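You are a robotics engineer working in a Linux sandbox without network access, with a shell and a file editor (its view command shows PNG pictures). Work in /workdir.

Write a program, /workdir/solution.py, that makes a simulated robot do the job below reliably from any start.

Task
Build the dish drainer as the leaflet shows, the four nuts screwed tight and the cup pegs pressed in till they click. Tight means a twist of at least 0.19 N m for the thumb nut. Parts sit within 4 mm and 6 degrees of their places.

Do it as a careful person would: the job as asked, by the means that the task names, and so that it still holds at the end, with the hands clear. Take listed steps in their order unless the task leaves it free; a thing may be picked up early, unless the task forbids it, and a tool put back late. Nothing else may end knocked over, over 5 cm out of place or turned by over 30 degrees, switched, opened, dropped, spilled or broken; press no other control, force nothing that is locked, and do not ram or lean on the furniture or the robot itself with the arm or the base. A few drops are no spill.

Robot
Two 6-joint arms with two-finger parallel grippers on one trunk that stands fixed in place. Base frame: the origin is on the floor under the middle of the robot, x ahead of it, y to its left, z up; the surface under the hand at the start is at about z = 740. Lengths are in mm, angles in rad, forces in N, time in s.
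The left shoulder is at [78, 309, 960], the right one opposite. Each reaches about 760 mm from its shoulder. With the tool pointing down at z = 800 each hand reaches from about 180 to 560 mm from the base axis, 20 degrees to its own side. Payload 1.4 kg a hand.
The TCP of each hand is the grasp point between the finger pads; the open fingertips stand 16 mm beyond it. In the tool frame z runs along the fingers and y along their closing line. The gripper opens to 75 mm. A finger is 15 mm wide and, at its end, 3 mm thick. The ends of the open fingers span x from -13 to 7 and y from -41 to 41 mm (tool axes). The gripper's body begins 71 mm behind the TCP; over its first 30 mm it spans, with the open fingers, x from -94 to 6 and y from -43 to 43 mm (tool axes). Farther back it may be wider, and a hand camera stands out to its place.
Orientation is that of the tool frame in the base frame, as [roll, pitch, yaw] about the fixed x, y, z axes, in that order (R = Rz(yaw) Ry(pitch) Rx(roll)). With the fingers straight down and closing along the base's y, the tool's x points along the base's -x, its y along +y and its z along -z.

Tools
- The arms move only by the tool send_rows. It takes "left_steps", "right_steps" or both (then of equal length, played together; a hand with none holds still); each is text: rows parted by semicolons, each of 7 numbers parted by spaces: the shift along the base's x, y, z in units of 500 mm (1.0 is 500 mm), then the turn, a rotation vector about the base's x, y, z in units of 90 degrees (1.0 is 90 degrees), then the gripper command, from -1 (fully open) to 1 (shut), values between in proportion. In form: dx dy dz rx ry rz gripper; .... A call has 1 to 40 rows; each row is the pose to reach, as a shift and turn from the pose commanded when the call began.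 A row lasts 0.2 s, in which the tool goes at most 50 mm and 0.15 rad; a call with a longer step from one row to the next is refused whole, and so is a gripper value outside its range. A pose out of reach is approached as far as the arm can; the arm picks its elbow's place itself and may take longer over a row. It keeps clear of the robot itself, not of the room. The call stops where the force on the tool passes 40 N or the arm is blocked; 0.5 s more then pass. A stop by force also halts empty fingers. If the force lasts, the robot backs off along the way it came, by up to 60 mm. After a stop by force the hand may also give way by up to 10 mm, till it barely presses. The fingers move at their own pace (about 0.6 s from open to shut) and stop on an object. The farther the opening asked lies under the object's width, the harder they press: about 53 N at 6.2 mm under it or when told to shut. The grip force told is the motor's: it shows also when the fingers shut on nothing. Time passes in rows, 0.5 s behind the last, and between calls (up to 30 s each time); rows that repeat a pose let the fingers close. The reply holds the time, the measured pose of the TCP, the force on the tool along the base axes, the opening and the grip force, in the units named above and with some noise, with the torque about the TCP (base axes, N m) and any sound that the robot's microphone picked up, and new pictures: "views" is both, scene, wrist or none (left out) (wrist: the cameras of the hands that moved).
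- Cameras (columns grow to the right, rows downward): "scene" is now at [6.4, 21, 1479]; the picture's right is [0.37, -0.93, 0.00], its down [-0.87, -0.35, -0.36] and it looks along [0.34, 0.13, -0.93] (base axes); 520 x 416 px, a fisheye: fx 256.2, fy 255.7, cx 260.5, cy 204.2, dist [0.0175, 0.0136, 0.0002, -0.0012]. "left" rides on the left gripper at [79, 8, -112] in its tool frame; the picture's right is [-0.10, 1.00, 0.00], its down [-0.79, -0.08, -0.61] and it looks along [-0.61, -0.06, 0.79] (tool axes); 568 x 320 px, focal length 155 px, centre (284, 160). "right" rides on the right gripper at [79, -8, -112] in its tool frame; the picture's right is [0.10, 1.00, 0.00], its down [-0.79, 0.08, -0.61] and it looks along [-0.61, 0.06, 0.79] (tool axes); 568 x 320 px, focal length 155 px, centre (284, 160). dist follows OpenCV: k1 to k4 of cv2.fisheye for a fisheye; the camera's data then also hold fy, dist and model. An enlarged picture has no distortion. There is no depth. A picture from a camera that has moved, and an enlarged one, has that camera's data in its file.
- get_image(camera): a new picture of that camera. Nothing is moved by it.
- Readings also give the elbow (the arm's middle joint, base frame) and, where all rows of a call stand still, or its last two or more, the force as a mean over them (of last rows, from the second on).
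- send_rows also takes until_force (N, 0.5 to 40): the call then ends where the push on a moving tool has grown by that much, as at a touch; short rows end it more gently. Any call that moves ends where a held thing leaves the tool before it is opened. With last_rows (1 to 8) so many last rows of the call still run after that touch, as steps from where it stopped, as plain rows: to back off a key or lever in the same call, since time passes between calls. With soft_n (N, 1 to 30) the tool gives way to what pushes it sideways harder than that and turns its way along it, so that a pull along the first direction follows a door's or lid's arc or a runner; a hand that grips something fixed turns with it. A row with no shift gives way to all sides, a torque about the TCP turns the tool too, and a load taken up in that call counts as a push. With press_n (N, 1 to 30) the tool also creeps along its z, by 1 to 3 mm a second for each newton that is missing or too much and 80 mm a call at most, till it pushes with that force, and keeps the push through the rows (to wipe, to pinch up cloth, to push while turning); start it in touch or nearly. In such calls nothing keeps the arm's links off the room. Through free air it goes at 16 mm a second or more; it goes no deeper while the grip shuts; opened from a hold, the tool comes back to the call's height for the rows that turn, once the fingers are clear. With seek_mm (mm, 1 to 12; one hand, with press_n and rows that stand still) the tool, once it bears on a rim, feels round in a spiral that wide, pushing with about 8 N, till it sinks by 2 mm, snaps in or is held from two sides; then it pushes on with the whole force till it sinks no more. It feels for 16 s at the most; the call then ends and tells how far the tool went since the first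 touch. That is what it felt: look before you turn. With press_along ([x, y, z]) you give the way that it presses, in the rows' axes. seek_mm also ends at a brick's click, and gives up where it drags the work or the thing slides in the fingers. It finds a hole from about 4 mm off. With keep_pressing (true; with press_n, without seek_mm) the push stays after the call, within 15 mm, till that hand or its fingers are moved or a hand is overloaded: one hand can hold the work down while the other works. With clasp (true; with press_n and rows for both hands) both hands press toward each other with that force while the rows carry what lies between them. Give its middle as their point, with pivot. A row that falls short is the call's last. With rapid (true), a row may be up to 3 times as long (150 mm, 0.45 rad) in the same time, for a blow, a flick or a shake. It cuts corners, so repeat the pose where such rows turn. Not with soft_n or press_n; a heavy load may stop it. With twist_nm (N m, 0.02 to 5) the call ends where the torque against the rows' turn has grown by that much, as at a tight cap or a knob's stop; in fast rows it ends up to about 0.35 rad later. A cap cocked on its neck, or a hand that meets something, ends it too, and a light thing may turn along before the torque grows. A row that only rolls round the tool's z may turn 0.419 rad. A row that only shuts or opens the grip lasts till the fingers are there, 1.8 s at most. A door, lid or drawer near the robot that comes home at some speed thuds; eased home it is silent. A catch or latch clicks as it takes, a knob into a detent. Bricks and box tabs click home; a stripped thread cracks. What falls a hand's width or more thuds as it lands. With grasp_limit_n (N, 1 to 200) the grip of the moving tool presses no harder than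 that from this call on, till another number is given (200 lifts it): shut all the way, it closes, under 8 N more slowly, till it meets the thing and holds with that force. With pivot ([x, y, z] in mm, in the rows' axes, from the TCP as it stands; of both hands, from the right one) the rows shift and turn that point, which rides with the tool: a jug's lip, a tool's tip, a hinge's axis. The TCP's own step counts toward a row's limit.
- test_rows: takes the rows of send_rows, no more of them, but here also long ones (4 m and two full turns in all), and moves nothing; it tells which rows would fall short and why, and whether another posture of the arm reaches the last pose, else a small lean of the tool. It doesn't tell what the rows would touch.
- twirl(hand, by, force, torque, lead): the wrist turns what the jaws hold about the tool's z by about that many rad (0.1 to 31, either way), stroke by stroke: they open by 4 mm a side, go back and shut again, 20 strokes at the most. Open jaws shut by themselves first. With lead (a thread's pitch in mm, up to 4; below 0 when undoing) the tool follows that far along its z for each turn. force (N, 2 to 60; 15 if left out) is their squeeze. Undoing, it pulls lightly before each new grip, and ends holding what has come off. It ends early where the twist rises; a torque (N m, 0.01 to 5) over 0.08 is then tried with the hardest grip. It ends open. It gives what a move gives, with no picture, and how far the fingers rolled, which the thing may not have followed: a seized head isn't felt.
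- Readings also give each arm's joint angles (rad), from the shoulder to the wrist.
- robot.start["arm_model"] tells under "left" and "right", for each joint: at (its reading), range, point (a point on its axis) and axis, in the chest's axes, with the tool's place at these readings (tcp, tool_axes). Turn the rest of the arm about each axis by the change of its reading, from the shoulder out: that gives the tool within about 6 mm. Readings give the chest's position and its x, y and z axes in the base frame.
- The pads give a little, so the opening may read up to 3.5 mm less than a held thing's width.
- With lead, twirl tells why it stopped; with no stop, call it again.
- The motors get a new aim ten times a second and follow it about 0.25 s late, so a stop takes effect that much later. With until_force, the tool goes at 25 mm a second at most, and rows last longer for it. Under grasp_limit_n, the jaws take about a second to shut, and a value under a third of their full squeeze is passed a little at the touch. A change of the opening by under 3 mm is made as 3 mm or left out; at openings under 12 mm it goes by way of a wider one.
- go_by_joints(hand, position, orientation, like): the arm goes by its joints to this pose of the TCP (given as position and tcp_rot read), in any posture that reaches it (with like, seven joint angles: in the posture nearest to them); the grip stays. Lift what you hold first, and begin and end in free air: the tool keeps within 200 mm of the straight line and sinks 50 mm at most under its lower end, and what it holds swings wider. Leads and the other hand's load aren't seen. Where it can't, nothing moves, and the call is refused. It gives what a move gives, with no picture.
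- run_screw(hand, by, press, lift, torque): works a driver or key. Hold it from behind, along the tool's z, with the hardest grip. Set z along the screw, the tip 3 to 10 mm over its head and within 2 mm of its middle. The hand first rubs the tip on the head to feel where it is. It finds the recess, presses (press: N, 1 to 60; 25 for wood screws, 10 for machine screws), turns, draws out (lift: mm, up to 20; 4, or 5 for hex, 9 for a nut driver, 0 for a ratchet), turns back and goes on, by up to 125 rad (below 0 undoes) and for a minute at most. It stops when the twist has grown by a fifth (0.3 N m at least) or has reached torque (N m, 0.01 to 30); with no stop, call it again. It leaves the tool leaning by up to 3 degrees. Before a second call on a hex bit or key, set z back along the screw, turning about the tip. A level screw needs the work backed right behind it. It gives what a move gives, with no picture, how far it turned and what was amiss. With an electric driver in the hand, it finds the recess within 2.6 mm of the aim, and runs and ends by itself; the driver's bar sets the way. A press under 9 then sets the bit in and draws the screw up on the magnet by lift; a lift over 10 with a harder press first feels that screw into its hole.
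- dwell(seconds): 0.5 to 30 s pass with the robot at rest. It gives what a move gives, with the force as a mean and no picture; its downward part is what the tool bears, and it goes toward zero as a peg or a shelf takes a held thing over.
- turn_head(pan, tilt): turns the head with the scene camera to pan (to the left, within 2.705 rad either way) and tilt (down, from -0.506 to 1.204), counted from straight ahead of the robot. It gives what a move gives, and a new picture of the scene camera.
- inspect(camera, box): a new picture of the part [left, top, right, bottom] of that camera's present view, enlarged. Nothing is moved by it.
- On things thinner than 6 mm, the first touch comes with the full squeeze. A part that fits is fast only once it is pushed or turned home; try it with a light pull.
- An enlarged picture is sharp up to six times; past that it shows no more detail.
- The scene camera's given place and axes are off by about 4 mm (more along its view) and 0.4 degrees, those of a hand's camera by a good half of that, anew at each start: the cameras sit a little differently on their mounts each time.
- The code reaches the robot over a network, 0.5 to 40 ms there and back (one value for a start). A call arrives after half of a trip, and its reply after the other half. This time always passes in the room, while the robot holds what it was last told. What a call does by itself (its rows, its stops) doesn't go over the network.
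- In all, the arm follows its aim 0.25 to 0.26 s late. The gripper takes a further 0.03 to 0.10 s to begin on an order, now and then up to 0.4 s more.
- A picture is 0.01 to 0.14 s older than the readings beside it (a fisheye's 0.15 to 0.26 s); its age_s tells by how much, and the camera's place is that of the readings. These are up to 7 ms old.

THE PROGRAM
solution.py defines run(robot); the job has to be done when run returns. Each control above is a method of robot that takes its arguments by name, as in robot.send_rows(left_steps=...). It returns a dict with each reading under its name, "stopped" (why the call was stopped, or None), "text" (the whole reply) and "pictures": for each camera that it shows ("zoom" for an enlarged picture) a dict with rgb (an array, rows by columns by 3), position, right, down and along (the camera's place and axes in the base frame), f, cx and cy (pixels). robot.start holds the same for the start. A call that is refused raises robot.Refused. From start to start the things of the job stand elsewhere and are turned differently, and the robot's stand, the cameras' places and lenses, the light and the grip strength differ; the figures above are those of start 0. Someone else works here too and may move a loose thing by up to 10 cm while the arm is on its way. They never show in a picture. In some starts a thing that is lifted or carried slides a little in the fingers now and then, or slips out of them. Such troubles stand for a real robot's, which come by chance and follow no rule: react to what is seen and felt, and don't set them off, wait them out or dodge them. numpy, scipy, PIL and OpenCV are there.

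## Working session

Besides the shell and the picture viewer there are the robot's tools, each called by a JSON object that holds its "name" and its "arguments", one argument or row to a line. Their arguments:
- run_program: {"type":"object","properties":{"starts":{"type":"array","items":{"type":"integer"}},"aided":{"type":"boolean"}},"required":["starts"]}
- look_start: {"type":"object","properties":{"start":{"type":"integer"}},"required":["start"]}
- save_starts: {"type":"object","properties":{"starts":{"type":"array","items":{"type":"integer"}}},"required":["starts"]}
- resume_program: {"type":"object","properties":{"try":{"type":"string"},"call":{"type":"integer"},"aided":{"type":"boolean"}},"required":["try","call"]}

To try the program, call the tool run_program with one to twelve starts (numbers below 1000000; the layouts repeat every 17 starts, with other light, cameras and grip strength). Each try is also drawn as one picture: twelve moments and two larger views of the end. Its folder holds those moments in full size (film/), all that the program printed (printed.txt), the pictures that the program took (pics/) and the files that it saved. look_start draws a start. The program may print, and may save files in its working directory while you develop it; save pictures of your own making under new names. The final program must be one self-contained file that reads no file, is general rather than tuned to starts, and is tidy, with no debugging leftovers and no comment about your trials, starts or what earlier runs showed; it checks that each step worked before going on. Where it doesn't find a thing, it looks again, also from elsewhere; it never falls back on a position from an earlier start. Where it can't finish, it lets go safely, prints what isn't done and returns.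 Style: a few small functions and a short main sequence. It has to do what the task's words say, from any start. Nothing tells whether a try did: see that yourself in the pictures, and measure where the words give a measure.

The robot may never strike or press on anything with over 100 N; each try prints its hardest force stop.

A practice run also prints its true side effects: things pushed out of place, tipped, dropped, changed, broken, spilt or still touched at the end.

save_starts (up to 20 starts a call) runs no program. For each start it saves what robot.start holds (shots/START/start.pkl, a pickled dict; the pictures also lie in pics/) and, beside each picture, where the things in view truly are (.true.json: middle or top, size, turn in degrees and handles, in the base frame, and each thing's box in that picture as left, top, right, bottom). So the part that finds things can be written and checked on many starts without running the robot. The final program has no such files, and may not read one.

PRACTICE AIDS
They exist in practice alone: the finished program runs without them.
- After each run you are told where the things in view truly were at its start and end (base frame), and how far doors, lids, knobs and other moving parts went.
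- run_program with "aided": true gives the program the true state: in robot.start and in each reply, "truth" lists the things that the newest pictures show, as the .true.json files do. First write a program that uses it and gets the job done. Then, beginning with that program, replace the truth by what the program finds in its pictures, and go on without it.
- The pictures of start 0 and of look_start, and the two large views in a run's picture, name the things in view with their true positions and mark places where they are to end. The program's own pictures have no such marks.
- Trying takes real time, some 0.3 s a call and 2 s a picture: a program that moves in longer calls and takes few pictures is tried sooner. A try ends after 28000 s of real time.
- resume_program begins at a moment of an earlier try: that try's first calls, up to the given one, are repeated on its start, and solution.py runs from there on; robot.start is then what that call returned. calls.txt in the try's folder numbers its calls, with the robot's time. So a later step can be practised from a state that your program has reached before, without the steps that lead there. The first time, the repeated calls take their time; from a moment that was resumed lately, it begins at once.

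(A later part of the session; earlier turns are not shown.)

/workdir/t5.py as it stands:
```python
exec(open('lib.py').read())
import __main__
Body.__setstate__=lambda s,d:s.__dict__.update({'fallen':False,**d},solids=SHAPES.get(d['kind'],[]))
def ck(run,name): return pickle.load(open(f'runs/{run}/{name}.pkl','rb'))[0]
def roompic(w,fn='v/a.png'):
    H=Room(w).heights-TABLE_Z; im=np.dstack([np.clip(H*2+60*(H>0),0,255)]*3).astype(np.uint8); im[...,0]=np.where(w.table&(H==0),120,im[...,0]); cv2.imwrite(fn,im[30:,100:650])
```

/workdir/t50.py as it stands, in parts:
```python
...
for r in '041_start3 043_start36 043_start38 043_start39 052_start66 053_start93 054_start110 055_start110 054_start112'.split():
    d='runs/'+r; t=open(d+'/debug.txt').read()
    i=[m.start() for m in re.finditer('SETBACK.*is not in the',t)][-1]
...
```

```bash
cd /workdir; cat src/h_skills.py
```

```text
# ---------------------------------------------------------------- handling the parts

def look(world, hand, view, traced, slack, spots):
    """Fits some bodies to a view of the hand's camera and to enlargements of some spots (body, points)."""
    scene, slack = world.scene(), [loose(hand.wrist, 1.5 * PLAY)] + slack
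    fit([view], traced, slack, scene, (4, 3, 2), 3)
    views = [view] + [v for v in (enlarge(world.robot, hand.name, view, apply(b.pose, p)) for b, p in spots) if v]
    share, _ = fit(views, traced, slack, scene, (5, 3, 2))
    hand.keep_play()
    debug("  look", {b.kind: round(float(s), 2) for b, s in share.items()}, *[f"{b.kind}:{gap(T, b.local) * K}" for b, T, _ in slack])  # DEV
    snap(views, traced, world, traced[0].kind)  # DEV
    return share


def around(body):
    return body, skin(body.kind)


def root_of(body):
    return body if body.parent is None else root_of(body.parent)


def landmarks(world, body):
    """The thing on the table that a body rides on, and what else stands on that; of the drainer, only the large parts."""
    root = root_of(body)
    return [b for b in world.family(root) if b is root or root is not world.base or b.kind in ("rail", "pot")]


def standing_slack(body):
    """Hoops and pegs can lean in their holes."""
    return loose(body, SNUG + {"hoop": (0, 0, 0, 0, 0.04, 0), "peg": (0, 0, 0, 0.02, 0.02, 0)}.get(body.kind.split()[-1], np.zeros(6)))


def lose(world, part):
    part.put(part.pose)
    world.lost.add(part)
    world.untight = [nut for nut in world.untight if nut is not part]


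def look_at(world, hand, part, search_mm, search_rad=0.06):
    """Finds exactly where a standing part is. A rail that was moved along itself looks much the same from close by."""
    root, *others = landmarks(world, part)
    own = [part] if part.solids and part is not root else []
    others = [b for b in others if b is not part]
    slack = [loose(b, 0.7, 0.7, 0.5, 0.01, 0.04, 0.01) for b in own] + [standing_slack(b) for b in others]
    before, view, shift = part.local, hand.view(), (search_mm, search_mm // 2 * 2 + 1)
    turn = 0 if root.kind in ROUND else (search_rad, int(search_rad * 40) * 2 + 1)
    best_nudge(view, own + [root] + others, root, lattice(shift, shift, 0, 0, 0, turn), world.scene(), spacing=3)
    if "hoop" in part.kind:
        best_nudge(view, [part], part, lattice(0, 0, 0, 0, (0.08, 17), 0), world.scene(), spacing=3)
    if part.kind == "divider" and part is root:
        trials = [nudged(part.local, step) for step in lattice((2, 3), (2, 3), 0, 0, 0, (0.7, 11))]
        part.local = max(trials, key=lambda pose: support(view, part, pose, world.scene()))
    share = look(world, hand, view, own + [root] + others, [sliding(root, 4, 0.05)] + slack, [around((own + [root])[0])])
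    usual = min([seen for place, seen in world.doubts if norm(place - root.place) < 14], default=1)
    if (root.kind == "rail" and share[root] < usual - 0.1) or max(share[b] for b in [root] + others) < 0.4:
        world.doubts.append((root.place, share[root]))
        world.lost |= {root} - {world.base}
        raise Trouble(f"the {root.kind} is not where it was")
    world.unseen[part] = world.unseen[part] + 1 if own and share[part] < 0.4 else 0
    if world.unseen[part] > 2:
        lose(world, part)
    if world.unseen[part]:
        part.local = before
        raise Trouble(f"the {part.kind} is not seen where it was")


def come_down(hand, pose):
    """Brings the open fingers down to a pose, or as near as they get without bearing on anything."""
    idle = hand.force[2]
    hand.settle(pose)
    if hand.force[2] - idle > 5:
        debug("  touch", hand.force, hand.pose[2, 3] - pose[2, 3])  # DEV
        hand.relax(1)
    if norm((hand.pose - pose)[:3, 3]) > 6:
        raise Trouble(f"something is in the way of the {hand.name} hand")


def approach(world, hand, part, pose):
    """Finds a part, and brings the open fingers round it: to a pose that moves with it."""
    grip, on_part = GRIPS[part.kind], inv(part.pose) @ pose
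    if blind(pose):
        travel(world, hand, vantage(Room(world), pose, grip.opening), grip.opening)
        look_at(world, hand, part, 16)
    travel(world, hand, raised(part.pose @ on_part, grip.lift + 10), grip.opening)
    for height, search_mm in ((18, 16), (0, 4)):
        if not blind(pose):
            look_at(world, hand, part, search_mm)
        come_down(hand, raised(part.pose @ on_part, height))
    debug("  there", part.kind, hand.force, gap(part.pose @ on_part, hand.pose) * K)  # DEV


def close(hand, newtons):
    hand.set_opening(0, grasp_limit_n=newtons)
    hand.send([hand.aim] * (4 if newtons < 10 else 2))


def take(world, plan):
    """Grips a part and lifts it clear of its seat. One that sticks, sits askew or slides far is set down again."""
    hand, part, grip = plan.hand, plan.part, GRIPS[plan.part.kind]
    approach(world, hand, part, plan.take)
    close(hand, 8)
    hand.pinch.local, hand.snapped, hand.origin = frame(PAD), False, (part.local, part.parent)
    hand.seat = inv(plan.hold @ frame(PAD))
    hand.held, part.parent, part.local = part, hand.pinch, hand.seat
    hand.set_opening(0, grasp_limit_n=200)
    start = hand.pose
    hand.go(raised(start, grip.lift), 10, hold=3)
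    debug("  lifted", part.kind, hand.opening, hand.force, "%.1f" % (hand.aim - hand.read)[2, 3])  # DEV
    slid = note_slide(world, hand, hand.view())
    if hand.opening > grip.width + 3 or (hand.aim - hand.read)[2, 3] > 14 or slid > SLIDE:
        hand.go(raised(start, slid), 6)
        release(world, hand, *hand.origin)
        raise Trouble(f"the {part.kind} does not come away cleanly")


def foot_of(part):
    return skin(part.kind)[skin(part.kind)[:, 2] < 25]


def note_slide(world, hand, view):
    """Finds how far the held part has slid down in the fingers. That is its seat from now on."""
    part, before, scene = hand.held, hand.pinch.local, world.scene()
    points, height = apply(part.pose, skin(part.kind)), part.place[2]
    depth = int(max(points[:, 2].max() - hand.pinch.place[2], 0)) + 7
    points = points[norm(points - hand.pinch.place) < 45]
    view = enlarge(world.robot, hand.name, view, [points + 8 * UP, points - depth * UP]) or view
    unmoved = support(view, part, part.pose, scene)
    best_nudge(view, [part], hand.pinch, np.outer(np.arange(-depth, 9), np.r_[hand.pinch.pose[2, :3], 0, 0, 0]), scene, 2.5, 2)
    debug("  slide", gap(before, hand.pinch.local)[:3], "%.2f %.2f" % (unmoved, support(view, part, part.pose, scene)))  # DEV
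    if norm(gap(before, hand.pinch.local)) > 3.5 and 1 - support(view, part, part.pose, scene) < 0.65 * (1 - unmoved):
        correct_depth(hand, 0)
    else:
        hand.pinch.local = before
    return height - part.place[2]


def sight(world, hand, parent, wide):
    """Finds how the held part sits in the fingers, and where the thing is that it goes into."""
    part, view, neighbours = hand.held, hand.view(), landmarks(world, parent) if parent else []
    edge_on = "hoop" in part.kind
    slack = [(hand.pinch, frame(PAD), [1.5, 0.3, 1.5, 0.008, 0.001 if edge_on else 0.04, 0.008])]
    slack += [sliding(parent, 1.5, 0.01)] + [standing_slack(b) for b in neighbours[1:]] if parent else []
    if wide:
        note_slide(world, hand, view)
    if wide and not edge_on:
        best_nudge(view, [part], hand.pinch, lattice((6, 9), 0, (3, 5), 0, (0.12, 9), 0), world.scene(), spacing=3)
    if wide and parent:
        best_nudge(view, neighbours, parent, lattice((14, 15), (14, 15), 0, 0, 0, (0.03, 5)), world.scene(), spacing=3)
    spots = [around(part)] if part.kind in ("rail", "nut") else [(part, np.vstack([foot_of(part), foot_of(part) - 20 * UP]))]
    share = look(world, hand, view, [part] + neighbours, slack, spots)
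    if share[part] < 0.3 or max([share[b] for b in neighbours], default=1) < 0.4:
        hand.pinch.local, part.local = frame(PAD), hand.seat
        raise Trouble(f"the {part.kind} or its place is not to be seen")


def shaken(T, about, row, size):
    """A pose on a rosette round T, of that size in mm."""
    way = size * np.sin(1.257 * row) * np.array([np.cos(0.27 * row), np.sin(0.27 * row), 0])
    return shifted(turned(T, UP * 0.005 * size * np.sin(1.7 * row), about), way)


def line_up(world, hand, goal, parent):
    """Aims the held part at a pose on a parent, going by what the camera sees of both.
    A fading shake frees the joints each time, so that the mean of what they leave can be taken out."""
    part, left = hand.held, []
    for i in range(6):
        sight(world, hand, parent, i == 0)
        target = parent.pose @ goal if parent else goal
        miss = norm(apply(target, foot_of(part)) - apply(part.pose, foot_of(part))).max()
        debug("  miss", gap(target, part.pose) * K)  # DEV
        left += [gap(hand.aim, hand.read)] * (i > 0)
        aim = hand.reading_at(target @ inv(part.pose) @ hand.pose)
        hand.slide(nudged(aim, -np.mean(left, 0)) if left else aim, 8, hold=0)
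        if not parent or (i > 1 and miss < 3):
            return
        hand.send([shaken(hand.aim, part.place, row + 6 * i, 3 - 0.3 * row) for row in range(11)])


def lower(hand, floor, shake):
    """Lowers the part till it rests, shaking it where it enters or sticks."""
    part, level, rows = hand.held, hand.aim, itertools.count()
    top, idle, depth, stuck = part.place[2], hand.force[2], 0, 0
    while stuck < (6 if shake else 2):
        before = part.place[2]
        entering = shake and depth < 9
        end = top - before + (4 if entering or stuck else np.clip(before - floor, 4, 6))
        path = np.linspace(end - 4.5 if stuck else depth, end, 13 if entering or (shake and stuck) else 3)[1:]
        sizes = shake * (len(path) > 2) * np.minimum(np.arange(len(path))[::-1] / 2, 1)
        hand.send([shaken(raised(level, -z), part.place, next(rows), size) for z, size in zip(path, sizes)])
        depth, stuck = end, stuck + 1 if before - part.place[2] < 1.2 or hand.force[2] - idle > 6 else 0
        debug("  lower %.1f" % (part.place[2] - floor), stuck, "%.1f" % hand.force[2], end=";")  # DEV
        if stuck and part.place[2] - floor < (7 if part.kind == "peg" else 3.5):
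            break
    debug()  # DEV


def bear_down(hand):
    """Pushes the held part down till it yields no more; the joints' friction alone can stall a lighter touch."""
    for _ in range(4):
        before = hand.read[2, 3]
        hand.push(-5 * UP, (0, 0, 0))
        debug("  bear %.1f" % (before - hand.read[2, 3]), hand.force)  # DEV
        if before - hand.read[2, 3] < 1.8:
            return


def correct_depth(hand, error):
    """A picture tells the way to the held part better than its distance. A touch has shown its height to be out by so much,
    which says the less about that distance, the flatter the camera looks."""
    part = hand.held
    ray = unit(part.place - hand.camera.place)
    pose = shifted(part.pose, -error * ray * ray[2] / (ray[2] ** 2 + 0.05))
    hand.pinch.local = frame(PAD)
    part.put(pose, hand.pinch)


def lift_off(hand, part):
    hand.go(raised(hand.pose, GRIPS[part.kind].lift + 8), 8)


def let_go(hand, part):
    """Opens the fingers by stages, so that a part has come to rest before it is free to tip, and lifts them."""
    hand.relax(-1)
    close(hand, 2)
    for _ in range(2):
        hand.set_opening(hand.opening + 3.4)
    lift_off(hand, part)


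def release(world, hand, pose, parent):
    part = hand.held
    if parent is world.base and (part.kind == "nut" or (part.kind == "peg" and not hand.snapped)):
        world.untight.append(part)
    part.parent, part.local, hand.held = parent, pose, None
    let_go(hand, part)


def insert(world, hand, goal, parent):
    """Lowers the held part into its place. Where it comes to rest on the rim instead, that tells how to aim better.
    A nut is first set on the tip of its stud on purpose, since seat and tip lie too close together to tell apart."""
    part, grip = hand.held, GRIPS[hand.held.kind]
    floor = (parent.pose @ goal)[2, 3]
    for aside, farther in [(6, 0)] * (part.kind == "nut") + [(0, mm) for mm in (0, 0, 0, 2.5, -2.5, 5, -5)]:
        ahead = unit((part.place - hand.camera.place) * (1, 1, 0)) @ parent.pose[:3, :3]
        line_up(world, hand, shifted(goal, grip.entry * UP + farther * ahead + aside * np.cross(UP, ahead)), parent)
        correct_depth(hand, 0)
        lower(hand, *((floor + grip.rim, 0) if aside else (floor, 3)))
        if part.kind == "nut":
            bear_down(hand)
        if (part.kind == "peg" and hand.snapped) or (part.kind == "divider" and part.place[2] - floor < grip.seated):
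            return
        sight(world, hand, parent, True)
        debug("  seated", aside, farther, gap(parent.pose @ goal, part.pose) * K)  # DEV
        *across, height = part.place - (parent.pose @ goal)[:3, 3]
        level = np.ptp(apply(part.pose, foot_of(part) * (1, 1, 0))[:, 2]) < 7.5
        beside_stud = part.kind == "nut" and height < -grip.seated
        if height < grip.seated and norm(across) < 6 and level and not (aside or beside_stud):
            return
        if grip.rim and abs(height - grip.rim) < 8 and (aside or part.kind != "nut"):
            correct_depth(hand, height - grip.rim)
        hand.go(raised(hand.pose, floor + grip.entry + 4 - part.place[2]), 6)
    if hand.origin[1] is None:
        hand.errand = hand.origin
        give(world, hand, *hand.errand)
        lose(world, part)
    raise Trouble(f"the {part.kind} does not go into its place")


def give(world, hand, goal, parent):
    """Sets the held part into its place on a parent, or onto the table."""
    part, grip = hand.held, GRIPS[hand.held.kind]
    entry = grip.entry if parent else 12
    variants = goal @ turns_of(part.kind)
    poses = (parent.pose if parent else np.eye(4)) @ variants @ inv(part.pose) @ hand.pose
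    cost = Room(world).cost(hand, poses, grip.width + 6, entry + 8)
    goal = variants[cost.argmin()]
    travel(world, hand, raised(poses[cost.argmin()], entry + 11))
    if parent:
        insert(world, hand, goal, parent)
    else:
        line_up(world, hand, raised(goal, entry), None)
        lower(hand, goal[2, 3], 0)
    if part.kind == "peg" and parent:
        push_home(hand)
    release(world, hand, goal, parent)
    look_at(world, hand, part, 4)
    if parent:
        part.local = goal


def carry(world, plan, goal, parent):
    plan.hand.errand = goal, parent
    take(world, plan)
    give(world, plan.hand, goal, parent)


def back_off(world, hand):
    """After a setback: notes what has slipped, lets go of what is not being carried, and lifts the hand."""
    part = hand.held
    if part and hand.opening < THINNEST:
        hand.held, place = None, part.place
        part.local, part.parent = hand.origin
        if part.kind not in SLENDER or norm((part.place - place)[:2]) > 15:
            lose(world, part)
    hand.relax()
    if not hand.held and hand.grip > 0.9:
        hand.set_opening(hand.opening + 8)
    for height in (40, 25, 10):
        if hand.pose[2, 3] < TABLE_Z + 150 and np.isfinite(strain(hand.joints_to(raised(hand.pose, height)), 0.02)):
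            with contextlib.suppress(Trouble):
                hand.go(raised(hand.pose, height), 8)
            return


def push_home(hand):
    """Pushes the gripped peg straight down, harder and harder, till it clicks."""
    start = apply(hand.read, PAD)
    for _ in range(12):
        if not hand.snapped and hand.force[2] < 30:
            hand.push(-3.5 * UP, (start - apply(hand.read, PAD)) * (0.7, 0.7, 0))
            debug("  press", apply(hand.read, PAD) - start, hand.force, hand.snapped)  # DEV


def press(world, peg):
    """Grips a peg afresh that stands in its socket, and pushes it home."""
    plan = plan_transfer(Room(world, [peg]), world.hands, peg, peg.pose)
    if not plan.hand:
        raise Trouble("there is no room to press a peg")
    approach(world, plan.hand, peg, plan.take)
    plan.hand.snapped = False
    close(plan.hand, 8)
    close(plan.hand, 200)
    push_home(plan.hand)
    let_go(plan.hand, peg)
    if not plan.hand.snapped:
        raise Trouble("a peg does not click")


def screw(world, nut):
    """Turns a nut down its stud, stroke by stroke. Once it is snug, a slow stroke has to meet the full twist."""
    base, seat = world.base, frame((*nut.local[:2, 3], FLOOR + RAIL_HEIGHT))
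    turn, snug, stops = 0.0, False, 0
    cost, hand, tilt, first, last = plan_strokes(Room(world, [nut]), world.hands, (base.pose @ seat)[:3, 3])
    debug("strokes", cost, np.degrees([tilt, first, last]))  # DEV
    if np.isinf(cost):
        raise Trouble("there is no room to turn a nut")

    def at(heading):
        return grasp(nut.place + GRIPS["nut"].heights[0] * UP, heading, tilt)

    def sweep(a, b, pace, **options):
        return hand.glide(lambda u: hand.reading_at(at(a + (b - a) * u)), pace, **options)["stopped"]

    approach(world, hand, nut, at(first))
    while turn < 60:
        close(hand, 200 if snug else 25)
        if abs(hand.opening - GRIPS["nut"].width) > 2.5:
            raise Trouble("the fingers have missed a nut")
        stopped = sweep(first, first - 0.35, 6, twist_nm=0.27) if snug else sweep(first, last, 24, twist_nm=0.2)
        now = first - wrap(first - yaw_of(hand.pose @ frame(rotation=DOWN)) - 1) - 1
        debug("  stroke", np.degrees(first - now).round(), (hand.reply[hand.name + "_torque"][2] * 100).__round__(), "!" * bool(stopped), end=";")  # DEV
        hand.set_opening(35)
        turn += first - now
        left = max(nut.local[2, 3] - seat[2, 3] - (first - now) / (2 * np.pi), 0)
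        nut.local = raised(seat, left)
        if snug:
            before = base.pose
            look_at(world, hand, nut, 8, 0.3)
            debug("  turns %.2f" % (turn / 6.283), "base", gap(before, base.pose) * K)  # DEV
            stops = stops + 1 if stopped or gap(before, base.pose)[5] < -0.06 else 0
            if stops >= (1 if left < 0.7 else 3):
                return lift_off(hand, nut)
        snug = bool(stopped) or (not snug and left == 0)
        sweep(now, first, 24)
    raise Trouble("a nut does not get tight")


def straighten(world, hoop):
    """Looks whether a hoop leans in its holes, and if so stands it upright with the fingertips. Tells whether it leaned."""
    seat = hoop.local = frame(hoop.local[:3, 3], rz(np.pi * round(yaw_of(hoop.local) / np.pi)))
    plan = plan_transfer(Room(world, [hoop]), world.hands, hoop, hoop.pose)
    if not plan.hand:
        return False
    hand, on_hoop = plan.hand, inv(hoop.pose) @ plan.take
    on_hoop = raised(on_hoop, GRIPS[hoop.kind].heights[-1] - apply(on_hoop, PAD)[2])
    travel(world, hand, raised(hoop.pose @ on_hoop, 34), 19)
    look_at(world, hand, hoop, 8)
    leaning = abs(gap(seat, hoop.local)[4]) > 0.035
    debug("lean", hoop.kind, gap(seat, hoop.local) * K, leaning)  # DEV
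    if leaning:
        come_down(hand, raised(hoop.pose @ on_hoop, 18))
        look_at(world, hand, hoop, 4)
        come_down(hand, hoop.pose @ on_hoop)
        close(hand, 8)
        hand.settle(world.base.pose @ seat @ on_hoop)
        let_go(hand, hoop)
    hoop.local = seat
    return leaning


def drag(world, plan, thing, shift):
    """Slides a thing over the table."""
    hand = plan.hand
    approach(world, hand, plan.part, plan.take)
    close(hand, 8)
    close(hand, 200)
    start = hand.pose
    with contextlib.suppress(Trouble):
        hand.go(shifted(start, shift), 8)
        hand.settle(shifted(start, shift), within=3)
    debug("  pulled", thing.kind, hand.force, hand.opening, hand.pose[:3, 3] - start[:3, 3])  # DEV
    moved = (hand.pose - start)[:3, 3] * (1, 1, 0)
    thing.local = shifted(thing.local, moved)
    world.slid[thing] += moved
    hand.relax()
    hand.set_opening(hand.opening + 14)
    lift_off(hand, plan.part)
    look_at(world, hand, thing, 16)


def slide_aside(world, thing, shift):
    """Clears a thing's way of small things and slides it. Tells whether the way could be cleared."""
    path = distance_to(hull_mask(np.vstack([extent([thing]), extent([thing]) + shift]))) < 10
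    for other in small_things(world, thing):
        if in_way(thing, shift[None], other)[0]:
            cost, plan, spot = plan_rest(world, other, avoid=path)
            if cost > 7:
                world.stuck.add(other)
                return False
            debug("rest", other.kind, other.place, spot[:3, 3], cost, plan.hand.name)  # DEV
            carry(world, plan, spot, None)
    plan = plan_drag(world, thing, shift) if shift.any() else NO_WAY
    debug("shift", shift, thing.kind, plan.cost)  # DEV
    if plan.hand:
        drag(world, plan, thing, shift)
    return True


def return_holders(world):
    """Slides the holders that were pulled aside back to near where they stood."""
    for holder in world.holders:
        way = world.slid[holder]
        shifts = np.vstack([lathe(0, 0, [(24, 0)], 12), np.zeros(3)]) - way
        cost = slide_costs(world, holder, shifts) + norm(shifts) / 100
        if norm(way) > ASTRAY and np.isfinite(cost.min()):
            slide_aside(world, holder, shifts[cost.argmin()])
```

```bash
cd /workdir; cat src/i_main.py; cat dev3.py; cat drop.py
```

```text
# ---------------------------------------------------------------- the leaflet's steps

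STEPS = {"rail": [(0, y, FLOOR) for y in RAIL_Y],
         "nut": [(x, y, FLOOR + RAIL_HEIGHT + THREAD) for x in (-STUD_X, STUD_X) for y in RAIL_Y],
         "tall hoop": [(x, np.mean(RAIL_Y), FLOOR) for x in HOOP_X[:3]],
         "low hoop": [(x, np.mean(RAIL_Y), FLOOR) for x in HOOP_X[3:]],
         "peg": [(x, y, FLOOR) for x, y in SOCKETS],
         "pot": [(*RING, FLOOR)],
         "divider": [(*RING, FLOOR + 4)]}


def spare(world, kind):
    return [b for b in world.standing() if b.kind == kind and b.parent is not world.base]


def open_places(world, kind):
    built = [b.local[:3, 3] for b in world.kit if b.kind == kind and b.parent is world.base]
    return [place for place in STEPS[kind] if all(norm(place - other) > 12 for other in built)]


def jobs_left(world, now):
    jobs = []
    for kind in STEPS:
        sides = {"left" if b.place[1] > 0 else "right" for b in spare(world, kind)}
        hands = list(SIDE) if kind == "nut" or not sides else sides
        jobs += [(hands, place, 1 if kind == now else 0.5) for place in open_places(world, kind)]
    return jobs


def choose_places(world, kind, parts):
    """The places to fill next: the farthest from the parts first, so that nothing is in the way later."""
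    places, side = open_places(world, kind), shoulder("left" if parts[0].place[1] > 0 else "right")
    return places if kind == "nut" else [max(places, key=lambda place: norm(apply(world.base.pose, place) - side))]


def easiest(world, parts):
    """The easiest transfer of one of some like parts into the drainer, and its place there."""
    places = [frame(place) for place in choose_places(world, parts[0].kind, parts)]
    options = [(plan_transfer(room, world.hands, part, world.base.pose @ goal), goal)
               for part in parts for room in [Room(world, [part])] for goal in places]
    return min(options, key=lambda option: option[0].cost)


def add_part(world, kind):
    """Builds in the easiest part of a kind. If even that is awkward, hands it on by way of the table or makes room for it."""
    base, parts = world.base, spare(world, kind)
    if not parts:
        raise Trouble(f"no {kind} is to be found")
    plan, goal = easiest(world, parts)
    debug("plan", kind, plan.cost, plan.hand and plan.hand.name, plan.part.place, goal[:3, 3])  # DEV
    if plan.cost > 3 and not plan.part.parent:
        cost, first, spot = plan_rest(world, plan.part, base.pose @ goal)
        if cost < plan.cost:
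            debug("relay", cost, spot[:3, 3])  # DEV
            return carry(world, first, spot, None)
    if plan.cost > 3:
        cost, thing, shift = plan_room(world, plan.part, lambda: easiest(world, [plan.part])[0].cost)
        if cost + 1.2 < plan.cost:
            debug("relay", cost)  # DEV
            return slide_aside(world, thing, shift)
    if not plan.hand:
        raise Trouble(f"no hand can bring a {kind} to its place")
    carry(world, plan, goal, base)


def do_step(world, kind):
    """Builds in all parts of one kind; each nut or peg is made fast before the next is fetched."""
    if world.step != kind:
        return_holders(world)
        world.step = kind
    world.stuck.clear()
    while not slide_aside(world, world.base, plan_shift(world, jobs_left(world, kind))):
        continue
    for _ in range(20):
        checkpoint(world, f"{kind}{len(open_places(world, kind))}{'s' * len(world.untight)}")  # DEV
        if world.untight:
            {"nut": screw, "peg": press}[kind](world, world.untight[0])
            world.untight.pop(0)
        elif open_places(world, kind):
            add_part(world, kind)
        else:
            return
        world.whim = 0
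    raise Trouble(f"the {kind}s get no nearer to their places")


def build(world):
    """Goes through the leaflet's steps from wherever the work stands."""
    for hand in world.hands:
        if hand.held:
            give(world, hand, *hand.errand)
    for kind in STEPS:
        if open_places(world, kind) or any(part.kind == kind for part in world.untight):
            checkpoint(world, kind)  # DEV
            do_step(world, kind)
    checkpoint(world, "end")  # DEV
    hoops = [b for b in world.standing() if b.kind == "tall hoop"]
    for _ in range(3):
        if not [hoop for hoop in sorted(hoops, key=lambda b: -b.local[0, 3]) if straighten(world, hoop)]:
            break


def get_ready(world):
    """Frees the hands from where they are, takes stock of the table and makes sure of the arms."""
    for hand in world.hands:
        back_off(world, hand)
    survey(world)
    for hand in world.hands:
        if len(hand.sightings) < 4:
            calibrate_camera(world, hand)
            calibrate_arm(world, hand)
    search_by_hand(world)


def attempt(*steps):
    """Runs some steps till one fails. Tells whether all worked."""
    try:
        for step in steps:
            step()
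        return True
    except Trouble as trouble:
        print("Setback:", trouble)
        debug("SETBACK", trouble, [f.name for f in traceback.extract_tb(trouble.__traceback__)][1:], CALLS[0])  # DEV
        return False


def leave_off(world, hand):
    """Sets down what a hand still holds, where it came from or else on the table, and takes the hand away."""
    attempt(lambda: back_off(world, hand))
    if hand.held:
        attempt(lambda: give(world, hand, *hand.origin))
    if hand.held:
        attempt(lambda: back_off(world, hand), lambda: give(world, hand, free_spot(world, hand), None))
    attempt(lambda: back_off(world, hand), lambda: park(world, hand))


def left_to_do(world):
    return ([f"{kind} not built in" for kind in STEPS for _ in open_places(world, kind)]
            + [f"{part.kind} not fast" for part in world.untight]
            + [f"{holder.kind} not put back" for holder in world.holders if norm(world.slid[holder]) > 50])


def run(robot, world=None):
    world, setbacks = world or World(robot), collections.Counter()
    while max(setbacks.values(), default=0) < 7 and not attempt(lambda: get_ready(world), lambda: build(world)):
        setbacks[len(left_to_do(world))] += 1
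        world.whim = setbacks[len(left_to_do(world))] - 1
    for hand in world.hands:
        leave_off(world, hand)
    print("Not done: " + ", ".join(left_to_do(world)) if left_to_do(world) else "The drainer is built.")
import pickle, sys, glob, traceback, time
np.set_printoptions(precision=1,suppress=True,linewidth=220)
K=np.array([1,1,1,1e3,1e3,1e3]); SHOTS=[]; LINES=[]; CALLS=[0]
TRUTH={}; SEEN=[]
def heard_text(r):
    return [l for l in r['text'].split('\n') if any(w in l.lower() for w in ('sound','click','thud','crack','heard'))]
class Count:
    def __init__(s,robot): s.r=robot; s.start=robot.start; s.Refused=robot.Refused
    def __getattr__(s,n):
        f=getattr(s.r,n)
        def g(**k):
            CALLS[0]+=1; r=f(**k); TAPE.append(r); del TAPE[:-4]
            for l in r['text'].split('\n'):
                if 'out of reach' in l: debug('SHORT',l[l.index(':'):],CALLS[0])
            for t in r.get('truth') or []: TRUTH[t['name'],tuple(np.round(np.array(t['centre'][:2])/25))]=(CALLS[0],t)
            SEEN.extend(r.get("truth") or [] if r.get("pictures") else [])
            if r.get('stopped') and 'twist_nm' not in k: debug('STOPPED',r['stopped'])
            if n=='send_rows' and heard_text(r): debug('HEARD',heard_text(r))
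            return r
        return g
_dbg=open('debug.txt','w')
def debug(*a,**k): print(*a,**k,file=_dbg,flush=True)
def snap(views,bodies,world,tag=''):
    sc=world.scene(); ims=[]
    for v in views:
        im=v.rgb.copy()
        for b in bodies:
            for p in Edges(b,v,sc,4).pixels().round().astype(int):
                if v.holds(p,0): im[p[1],p[0]]=(255,0,255)
        ims.append(im)
    im=np.hstack(ims); cv2.putText(im,f'{len(SHOTS)} {tag}',(4,14),0,.5,(255,255,0),1)
    cv2.imwrite(f's{len(SHOTS):03d}.jpg',im[...,::-1],[1,95]); debug(f'   [s{len(SHOTS)} c{CALLS[0]}]'); SHOTS.append(tag)
for _c in (Body,Solid,Hand,World): setattr(sys.modules['__main__'],_c.__name__,_c); _c.__module__='__main__'
def checkpoint(world,name):
    r=world.robot; name=name.replace(' ','_')
    for o in world.hands+[world]: o.robot=None
    pickle.dump((world,CALLS[0]),open(name+'.pkl','wb')); debug('CHECKPOINT',name,CALLS[0])
    for o in world.hands+[world]: o.robot=r
def restore(robot,run,name):
    world,CALLS[0]=pickle.load(open(glob.glob(f'/workdir/runs/{run}*/{name}.pkl')[0],'rb'))
    for o in world.hands+[world]: o.robot=robot
    for b in world.kit+[world.trunk]+[b for h in world.hands for b in h.bodies]: b.solids=SHAPES.get(b.kind,[])
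    world.__dict__.setdefault('head',Body('head',np.eye(4))); world.__dict__.setdefault('doubts',[])
    return world
_run=run
def run(robot):
    t=time.time()
    try: (globals().get('resumed') or _run)(Count(robot))
    except Exception: debug(traceback.format_exc()); print(traceback.format_exc()[-400:])
    print('real time',round(time.time()-t))
JLOG=[]; _send=Hand.send
def _logged(self,aims,**o):
    try: return _send(self,aims,**o)
    finally: JLOG.append((CALLS[0],self.name,sys._getframe(1).f_code.co_name,[f.name for f in traceback.extract_stack()][-8:],joints_for(self.name,self.aim),self.joints,self.force,np.array(self.reply[self.name+'_torque']),self.opening,self.held and self.held.kind))
Hand.send=_logged
import atexit
_run2=run
def run(robot):
    _run2(robot); pickle.dump(JLOG,open('jlog.pkl','wb'))
def verdict(robot):
    T={}
    def add(r):
        for t in r.get('truth') or []:
            if not any(n==t['name'] and norm(np.array(c)-t['centre'])<4 for n,c in T): T[t['name'],tuple(t['centre'])]=t
    add(robot.turn_head(pan=0.0,tilt=1.0))
    B=[t for t in T.values() if t['name']=='drainer base']
    if not B: return
    B=on_table(*B[0]['centre'][:2],np.radians(B[0]['yaw']))
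    for l in range(100,400,45):
        for t in (170,215,260): add(robot.inspect(camera='scene',box=[l,t,l+50,t+50]))
    names={'drainer rail':('rail',10),'thumb nut':('nut',7-THREAD),'tall hoop':('tall hoop',61),'low hoop':('low hoop',43.5),'cup peg':('peg',50),'cutlery pot':('pot',40),'pot divider':('divider',50)}
    out=[]; ok=0
    for (n,c),t in T.items():
        if n in names:
            k,h=names[n]; p=apply(inv(B),c); d=min((p-g-h*UP for g in np.array(STEPS[k])),key=norm)
            yaw=0 if k in ROUND else np.degrees(wrap(np.radians(t['yaw'])-yaw_of(B),np.pi))
            good=norm(d)<4 and t['tilt']<6 and abs(yaw)<6; ok+=good
            out.append(f"{k[:4]} {norm(d):.1f}/{t['tilt']}"+(f"/y{yaw:.0f}" if abs(yaw)>2 else '')+('' if good else f' BAD{c}'))
    debug('VERDICT',ok,'of 17:',', '.join(o for o in out if 'BAD' not in o or ok>12))
_run3=run
def run(robot):
    _run3(robot)
    if 'truth' in robot.start: verdict(robot)
NAMES={'rail':('drainer rail',10),'nut':('thumb nut',7),'tall hoop':('tall hoop',61),'low hoop':('low hoop',43.5),'peg':('cup peg',50),'pot':('cutlery pot',40),'divider':('pot divider',50),'base':('drainer base',0),'hoop holder':('hoop holder',17),'peg holder':('peg holder',10)}
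_look=look
def look(world,hand,view,traced,slack,spots):
    SEEN[:]=TAPE[-1].get('truth') or []; share=_look(world,hand,view,traced,slack,spots); part=traced[0]
    n,h=NAMES[part.kind]; c=apply(part.pose,(0,0,h)); P=[t for t in SEEN if t['name']==n]; B=[t for t in SEEN if t['name']=='drainer base']
    if P:
        t=min(P,key=lambda t:norm(c-t['centre'])); rel=''
        if B and world.base in traced and part is not world.base:
            e=apply(inv(world.base.pose),c)-apply(inv(on_table(*B[0]['centre'][:2],np.radians(B[0]['yaw']))),t['centre']); rel=f' rel {e}'
        debug('  TRUE',part.kind,'held' if hand.held else 'stand',c-t['centre'],'tilt',t['tilt'],rel)
    return share
TAPE=[]; _rec=open('looks.pkl','wb')
Body.__getstate__=lambda s:{k:v for k,v in s.__dict__.items() if k!='solids'}
Body.__setstate__=lambda s,d:s.__dict__.update({'fallen':False,**d},solids=SHAPES.get(d['kind'],[]))
def recorded(fn):
    def g(world,*args):
        keep=world.robot,world.clutter,world.table; world.clutter=world.table=None
        for o in world.hands+[world]: o.robot=None
        blob=pickle.dumps((world,args)); _,world.clutter,world.table=keep
        for o in world.hands+[world]: o.robot=keep[0]
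        TAPE.clear()
        try: return fn(world,*args)
        finally: pickle.dump((fn.__name__,CALLS[0],len(SHOTS)-1,blob,[{**r,'pictures':{n:{**p,'rgb':int(p['rgb'].sum(dtype=np.int64))} for n,p in r['pictures'].items()}} for r in TAPE]),_rec); _rec.flush()
    return g
sight=recorded(sight); look_at=recorded(look_at)
def frozen(view): return dict(rgb=view.rgb,f=view.f,cx=view.centre[0]+.5,cy=view.centre[1]+.5,pose=view.camera.pose)
def drop(world,kind,rng):
    """dev only: lets a part fall"""
    parts=spare(world,kind); plans=[plan_transfer(Room(world,[p]),world.hands,p,raised(p.pose,150)) for p in parts]
    plan=min(plans,key=lambda p:p.cost+rng.random())
    if not plan.hand: return None
    hand,part=plan.hand,plan.part; take(world,plan); home=part.place
    if kind=='tall hoop' and rng.random()<.4: hand.go(shifted(hand.pose,(rng.uniform(4,10),rng.uniform(-6,6),3)),8); way=np.zeros(3)
    else:
        for i in range(200):
            u=rng.uniform(*{'rail':(.5,1),'pot':(0,.3),'tall hoop':(.15,.8)}[kind]); aim=home+(world.base.place-home)*u+np.r_[rng.normal(0,25,2),0]; aim[2]=TABLE_Z
            T=frame(aim,rz(rng.uniform(-1,1))@part.pose[:3,:3]@(rx(rng.choice([-.45,.45])) if kind=='pot' else np.eye(3)))
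            T=raised(T,-Room(world).clearance(T,skin(kind),True)+rng.uniform(15,40))@inv(part.pose)@hand.pose
            if np.isfinite(strain(hand.joints_to(T))) and distance_to(~world.table)[cells_of(aim)]>40 and Room(world).clearance(T,hand_skin(70),True)>12: break
        else: T=raised(hand.pose,40)
        travel(world,hand,T); way=np.r_[rng.normal(0,12,2),0]
    place=part.place; pose=part.pose; hand.held=None; hand.grip=1-2*min(hand.opening+20,75)/75; part.put(pose)
    hand.go(shifted(hand.pose,way+(0,0,1)),30,hold=3); hand.go(raised(hand.pose,30))
    debug('DROPPED',kind,place)
    return hand,part,place
def resumed(robot):
    rng=np.random.default_rng(int(abs(robot.start['left_position'][0])*1000+robot.start['pictures']['scene']['rgb'].sum()%1000)); world=World(robot); get_ready(world); out=[]; D=[]
    for kind in ('rail','tall hoop','pot'):
        try: d=drop(world,kind,rng)
        except Trouble as e:
            debug('FAIL',e); [back_off(world,h) for h in world.hands]; continue
        if d: world.lost.add(d[1]); D.append(d)
    for h in world.hands: park(world,h)
    SEEN.clear(); top=head_view(world); truth=list(SEEN)
    for hand,part,place in D:
        P=[t for t in truth if t['name']==NAMES[part.kind][0] and not any(b.kind==part.kind and norm(apply(b.pose,(0,0,NAMES[b.kind][1]))-t['centre'])<15 for b in world.standing())]
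        if not P: debug('GONE',part.kind); continue
        t=min(P,key=lambda t:norm(place-t['centre'])); c=np.array(t['centre']); debug('LIES',part.kind,t); views=[]
        try:
            for pose in viewpoints(world,hand,c,3,(170,230)):
                travel(world,hand,pose); v=hand.view(); z=enlarge(robot,hand.name,v,c+corners((-100,100),(-100,100),(0,))*(1.4 if part.kind=='rail' else .8))
                views.append((frozen(v),z and frozen(z)))
        except Trouble as e: debug('FAIL',e)
        out.append((world.kit.index(part),place,t,views))
    for o in world.hands+[world]: o.robot=None
    pickle.dump((world,frozen(top),out),open('drops.pkl','wb'))
verdict=lambda robot:None
```

```bash
cd /workdir; cat t55.py dr.py sub.py; cat dry.py | head -120; ls runs | tail -8
```

```text
exec(open('dr.py').read())
import time
rows=[]
for run,w,top,part,place,t,views in drops(*sys.argv[1:2]):
    if len(sys.argv)>2 and sys.argv[2] not in part.kind: continue
    t0=time.time(); part.local=frame(place); known=w.standing(); mid=lambda T:apply(T,(0,0,NAMES[part.kind][1])) 
    NAMES={'rail':(0,10),'tall hoop':(0,61),'pot':(0,40)}
    g=tumbled_poses([top],part,known,1)[0]; e0=norm((mid(g)-t['centre'])[:2]); t1=time.time()-t0; part.local=g
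    tops=[top]; V=[]
    for v,z in views:
        z=z or v; z.camera=v.camera; bare=w.table&~covered(top_view([v]),known); tops.append(top_view([v],bare)); V+=[z]
    share=find_tumbled(tops,V,part,known)
    tilt=np.degrees(np.arccos(part.pose[2,2])); e=mid(part.pose)-t['centre']
    print(run,part.kind,'first %.0f'%e0,'share %.2f'%share,e.round(1),'tilt %.0f/%d'%(tilt,t['tilt']),'%.1f %.1fs'%(t1,time.time()-t0),flush=True)
    rows+=[cv2.resize(overlay(z,[part],known+[part],2),(380,214),interpolation=cv2.INTER_AREA) for z in V[:1]]
grid(rows,4,'v/a.png')
exec(open('t5.py').read())
def thaw(p): return View(p,Body('camera',p['pose']))
def drops(pat='060_*'):
    for d in sorted(glob.glob('runs/'+pat)):
        if not os.path.exists(d+'/drops.pkl'): continue
        w,top,out=pickle.load(open(d+'/drops.pkl','rb'))
        for i,place,t,views in out: yield d[5:],w,thaw(top),w.kit[i],place,t,[(thaw(a),b and thaw(b)) for a,b in views]
def sub(f,a,b):
    f='/workdir/src/'+f.removesuffix('.py')+'.py'; s=open(f).read()
    if s.count(a)!=1: print('!! NOT APPLIED',f,s.count(a),a[:70]); return
    open(f,'w').write(s.replace(a,b))
def redef(f,name,new):
    """replace a whole top-level def (or method, if name starts with '.')"""
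    import re
    f='/workdir/src/'+f.removesuffix('.py')+'.py'; s=open(f).read()
    pat=(r'^    def %s\(.*?(?=^    def |^    @|^\S|\Z)'%name[1:]) if name[0]=='.' else (r'^def %s\(.*?(?=^[^\s)]|\Z)'%name)
    m=re.search(pat,s,re.S|re.M)
    if not m: print('!! NO DEF',name); return
    tail=re.search(r'\n*\Z',m[0])[0]
    open(f,'w').write(s[:m.start()]+(new.strip('\n')+tail if new else '')+s[m.end():])
import sys,time,traceback
exec(open('lib.py').read())
D=pickle.load(open('v/surveys.pkl','rb')); START=load('021')[0][2]; K=np.ones(6); OUT=[]
V='-v' in sys.argv; FAULT=float(os.environ.get('FAULT',0)); RNG=np.random.default_rng(int(os.environ.get('SEED',0)))
def debug(*a,**k):
    if V and a and not str(a[0]).startswith(' '): print(*a)
    if a and a[0]=='SETBACK': OUT.append('#' if str(a[1])=='#' else f'<<{a[1]} {a[2][3:]}>>')
    if a and a[0]=='plan': OUT.append(f'{(a[3] or "X")[0]}{a[2]:.1f}')
    if a and a[0]=='relay': OUT.append(f'R{a[1]:.1f}')
    if a and a[0]=='shift': OUT.append(('|' if a[2]=='base' else a[2][:4])+(f'S({a[1][0]:.0f},{a[1][1]:.0f}){a[3]:.1f}' if a[1].any() else ''))
    if a and a[0]=='rest': OUT.append(f'~{a[1][:3]}{a[4]:.1f}')
    if a and a[0]=='strokes': OUT.append(f'({a[2][0]:.0f},{a[2][1]-a[2][2]:.0f})')
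def snap(*a): pass
_p=print
def print(*a,**k):
    if a[0] not in ('Setback:','The drainer is built.'): _p(*a,**k)
def checkpoint(*a): pass
class Fake:
    Refused=KeyError
    start=START
def send(self,aims,**o):
    A=[self.aim]+list(aims)
    for a,b in zip(A,A[1:]): assert norm(gap(a,b)[:3])<50 and norm(gap(a,b)[3:])<.15,gap(a,b)
    self.aim=T=aims[-1]; n=self.name; q=joints_for(n,T); assert np.isfinite(q).all()
    w=(1-self.grip)*37.5
    if w<1: w=GRIPS[self.held.kind].width-1 if self.held else 25
    Fake.rows+=len(aims)
    return self.note({n+'_position':T[:3,3],n+'_tcp_rot':Rotation.from_matrix(T[:3,:3]).as_euler('xyz'),n+'_opening':w,n+'_contact_force':[0,0,0],n+'_torque':[0,0,1],n+'_joint angles':np.insert(q,2,0),'stopped':'twist' if 'twist_nm' in o else None,'text':'heard: snap'})
Hand.send=send
def look(world,hand,view,traced,*a):
    if RNG.random()<FAULT: raise Trouble('#')
    return {b:1 for b in traced}
def best_nudge(*a,**k): pass
def note_slide(*a): return 0
def bear_down(*a): pass
def support(view,body,pose,scene): return -norm(gap(body.pose,pose))
Hand.view=lambda s:None
def survey(world):
    for h in world.hands: park(world,h)
    if world.table.any() and FAULT: return
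    if world.table.any():
        H=Room(world).heights-TABLE_Z; im=np.dstack([np.clip(H*2+60*(H>0),0,255)]*3).astype(np.uint8); im[...,0]=np.where(world.table&(H==0),120,im[...,0])
        cv2.imwrite(f'v/dry{L}.png',im[30:,100:650]); raise SystemError('again')
    for b,T in zip(world.kit,D[L][0]): b.local=T
    world.lost=set(); P,H,rgb,C,f,c=D[L]; map_table(world,View(dict(rgb=rgb,f=f,cx=c[0]+.5,cy=c[1]+.5),Body('camera',C)))
CALLS=[0]
def calibrate_camera(*a): pass
def calibrate_arm(world,hand):
    hand.sightings=[0]*7
    for p in viewpoints(world,hand,world.base.place,7,(160,220)): travel(world,hand,p)
def lower(hand,floor,*a):
    hand.go(raised(hand.pose,floor-hand.held.place[2])); return 0
for L in [int(a) for a in sys.argv[1:] if a!='-v'] or range(17):
    OUT.clear(); Fake.rows=0; t=time.time()
    try: run(Fake())
    except Exception as e: OUT.append('FAIL '+str(e)+' @'+'>'.join(f.name for f in traceback.extract_tb(e.__traceback__)[2:]))
    print(L,f'{time.time()-t:.0f}s {Fake.rows*.2:.0f}s',*OUT,flush=True) if not FAULT else print(L,OUT.count('#'),*[o for o in OUT if '<<' in o or 'FAIL' in o],flush=True)
060_start13
060_start16
060_start2
060_start3
060_start4
060_start6
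060_start7
060_start8
```

```bash
cd /workdir; grep -h "SETBACK the .* is not in the" runs/0[3-5]*/debug.txt | sed 's/SETBACK //' | awk '{k=$2" "$3; print k}' | sort | uniq -c; grep "SETBACK the .* is not in the" runs/05*/debug.txt | cut -c1-150 | awk -F: '{print $1, $2}' | sed 's/runs\///; s/\/debug.txt//; s/SETBACK//; s/.<lambda>., .build., .do_step., //' | head -40
```

```text
      2 nut is
      3 pot is
      2 rail is
     11 tall hoop
052_start56  the tall hoop is not in the right hand ['add_part', 'carry', 'take', 'go', 'slide',
052_start66  the tall hoop is not in the right hand ['add_part', 'carry', 'take', 'go', 'slide',
053_start93  the pot is not in the left hand ['slide_aside', 'carry', 'give', 'travel', 'move', 
053_start93  the tall hoop is not in the left hand ['add_part', 'carry', 'give', 'travel', 'move
054_start110  the pot is not in the left hand ['add_part', 'carry', 'give', 'travel', 'move', 'g
054_start112  the rail is not in the left hand ['add_part', 'carry', 'give', 'travel', 'move', '
054_start113  the tall hoop is not in the right hand ['add_part', 'carry', 'take', 'go', 'slide'
055_start110  the pot is not in the left hand ['<lambda>', 'build', 'give', 'travel', 'move', 'swing', 'glide', '_logged', 'send
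059_start167  the rail is not in the left hand ['add_part', 'carry', 'give', 'travel', 'move', '
```

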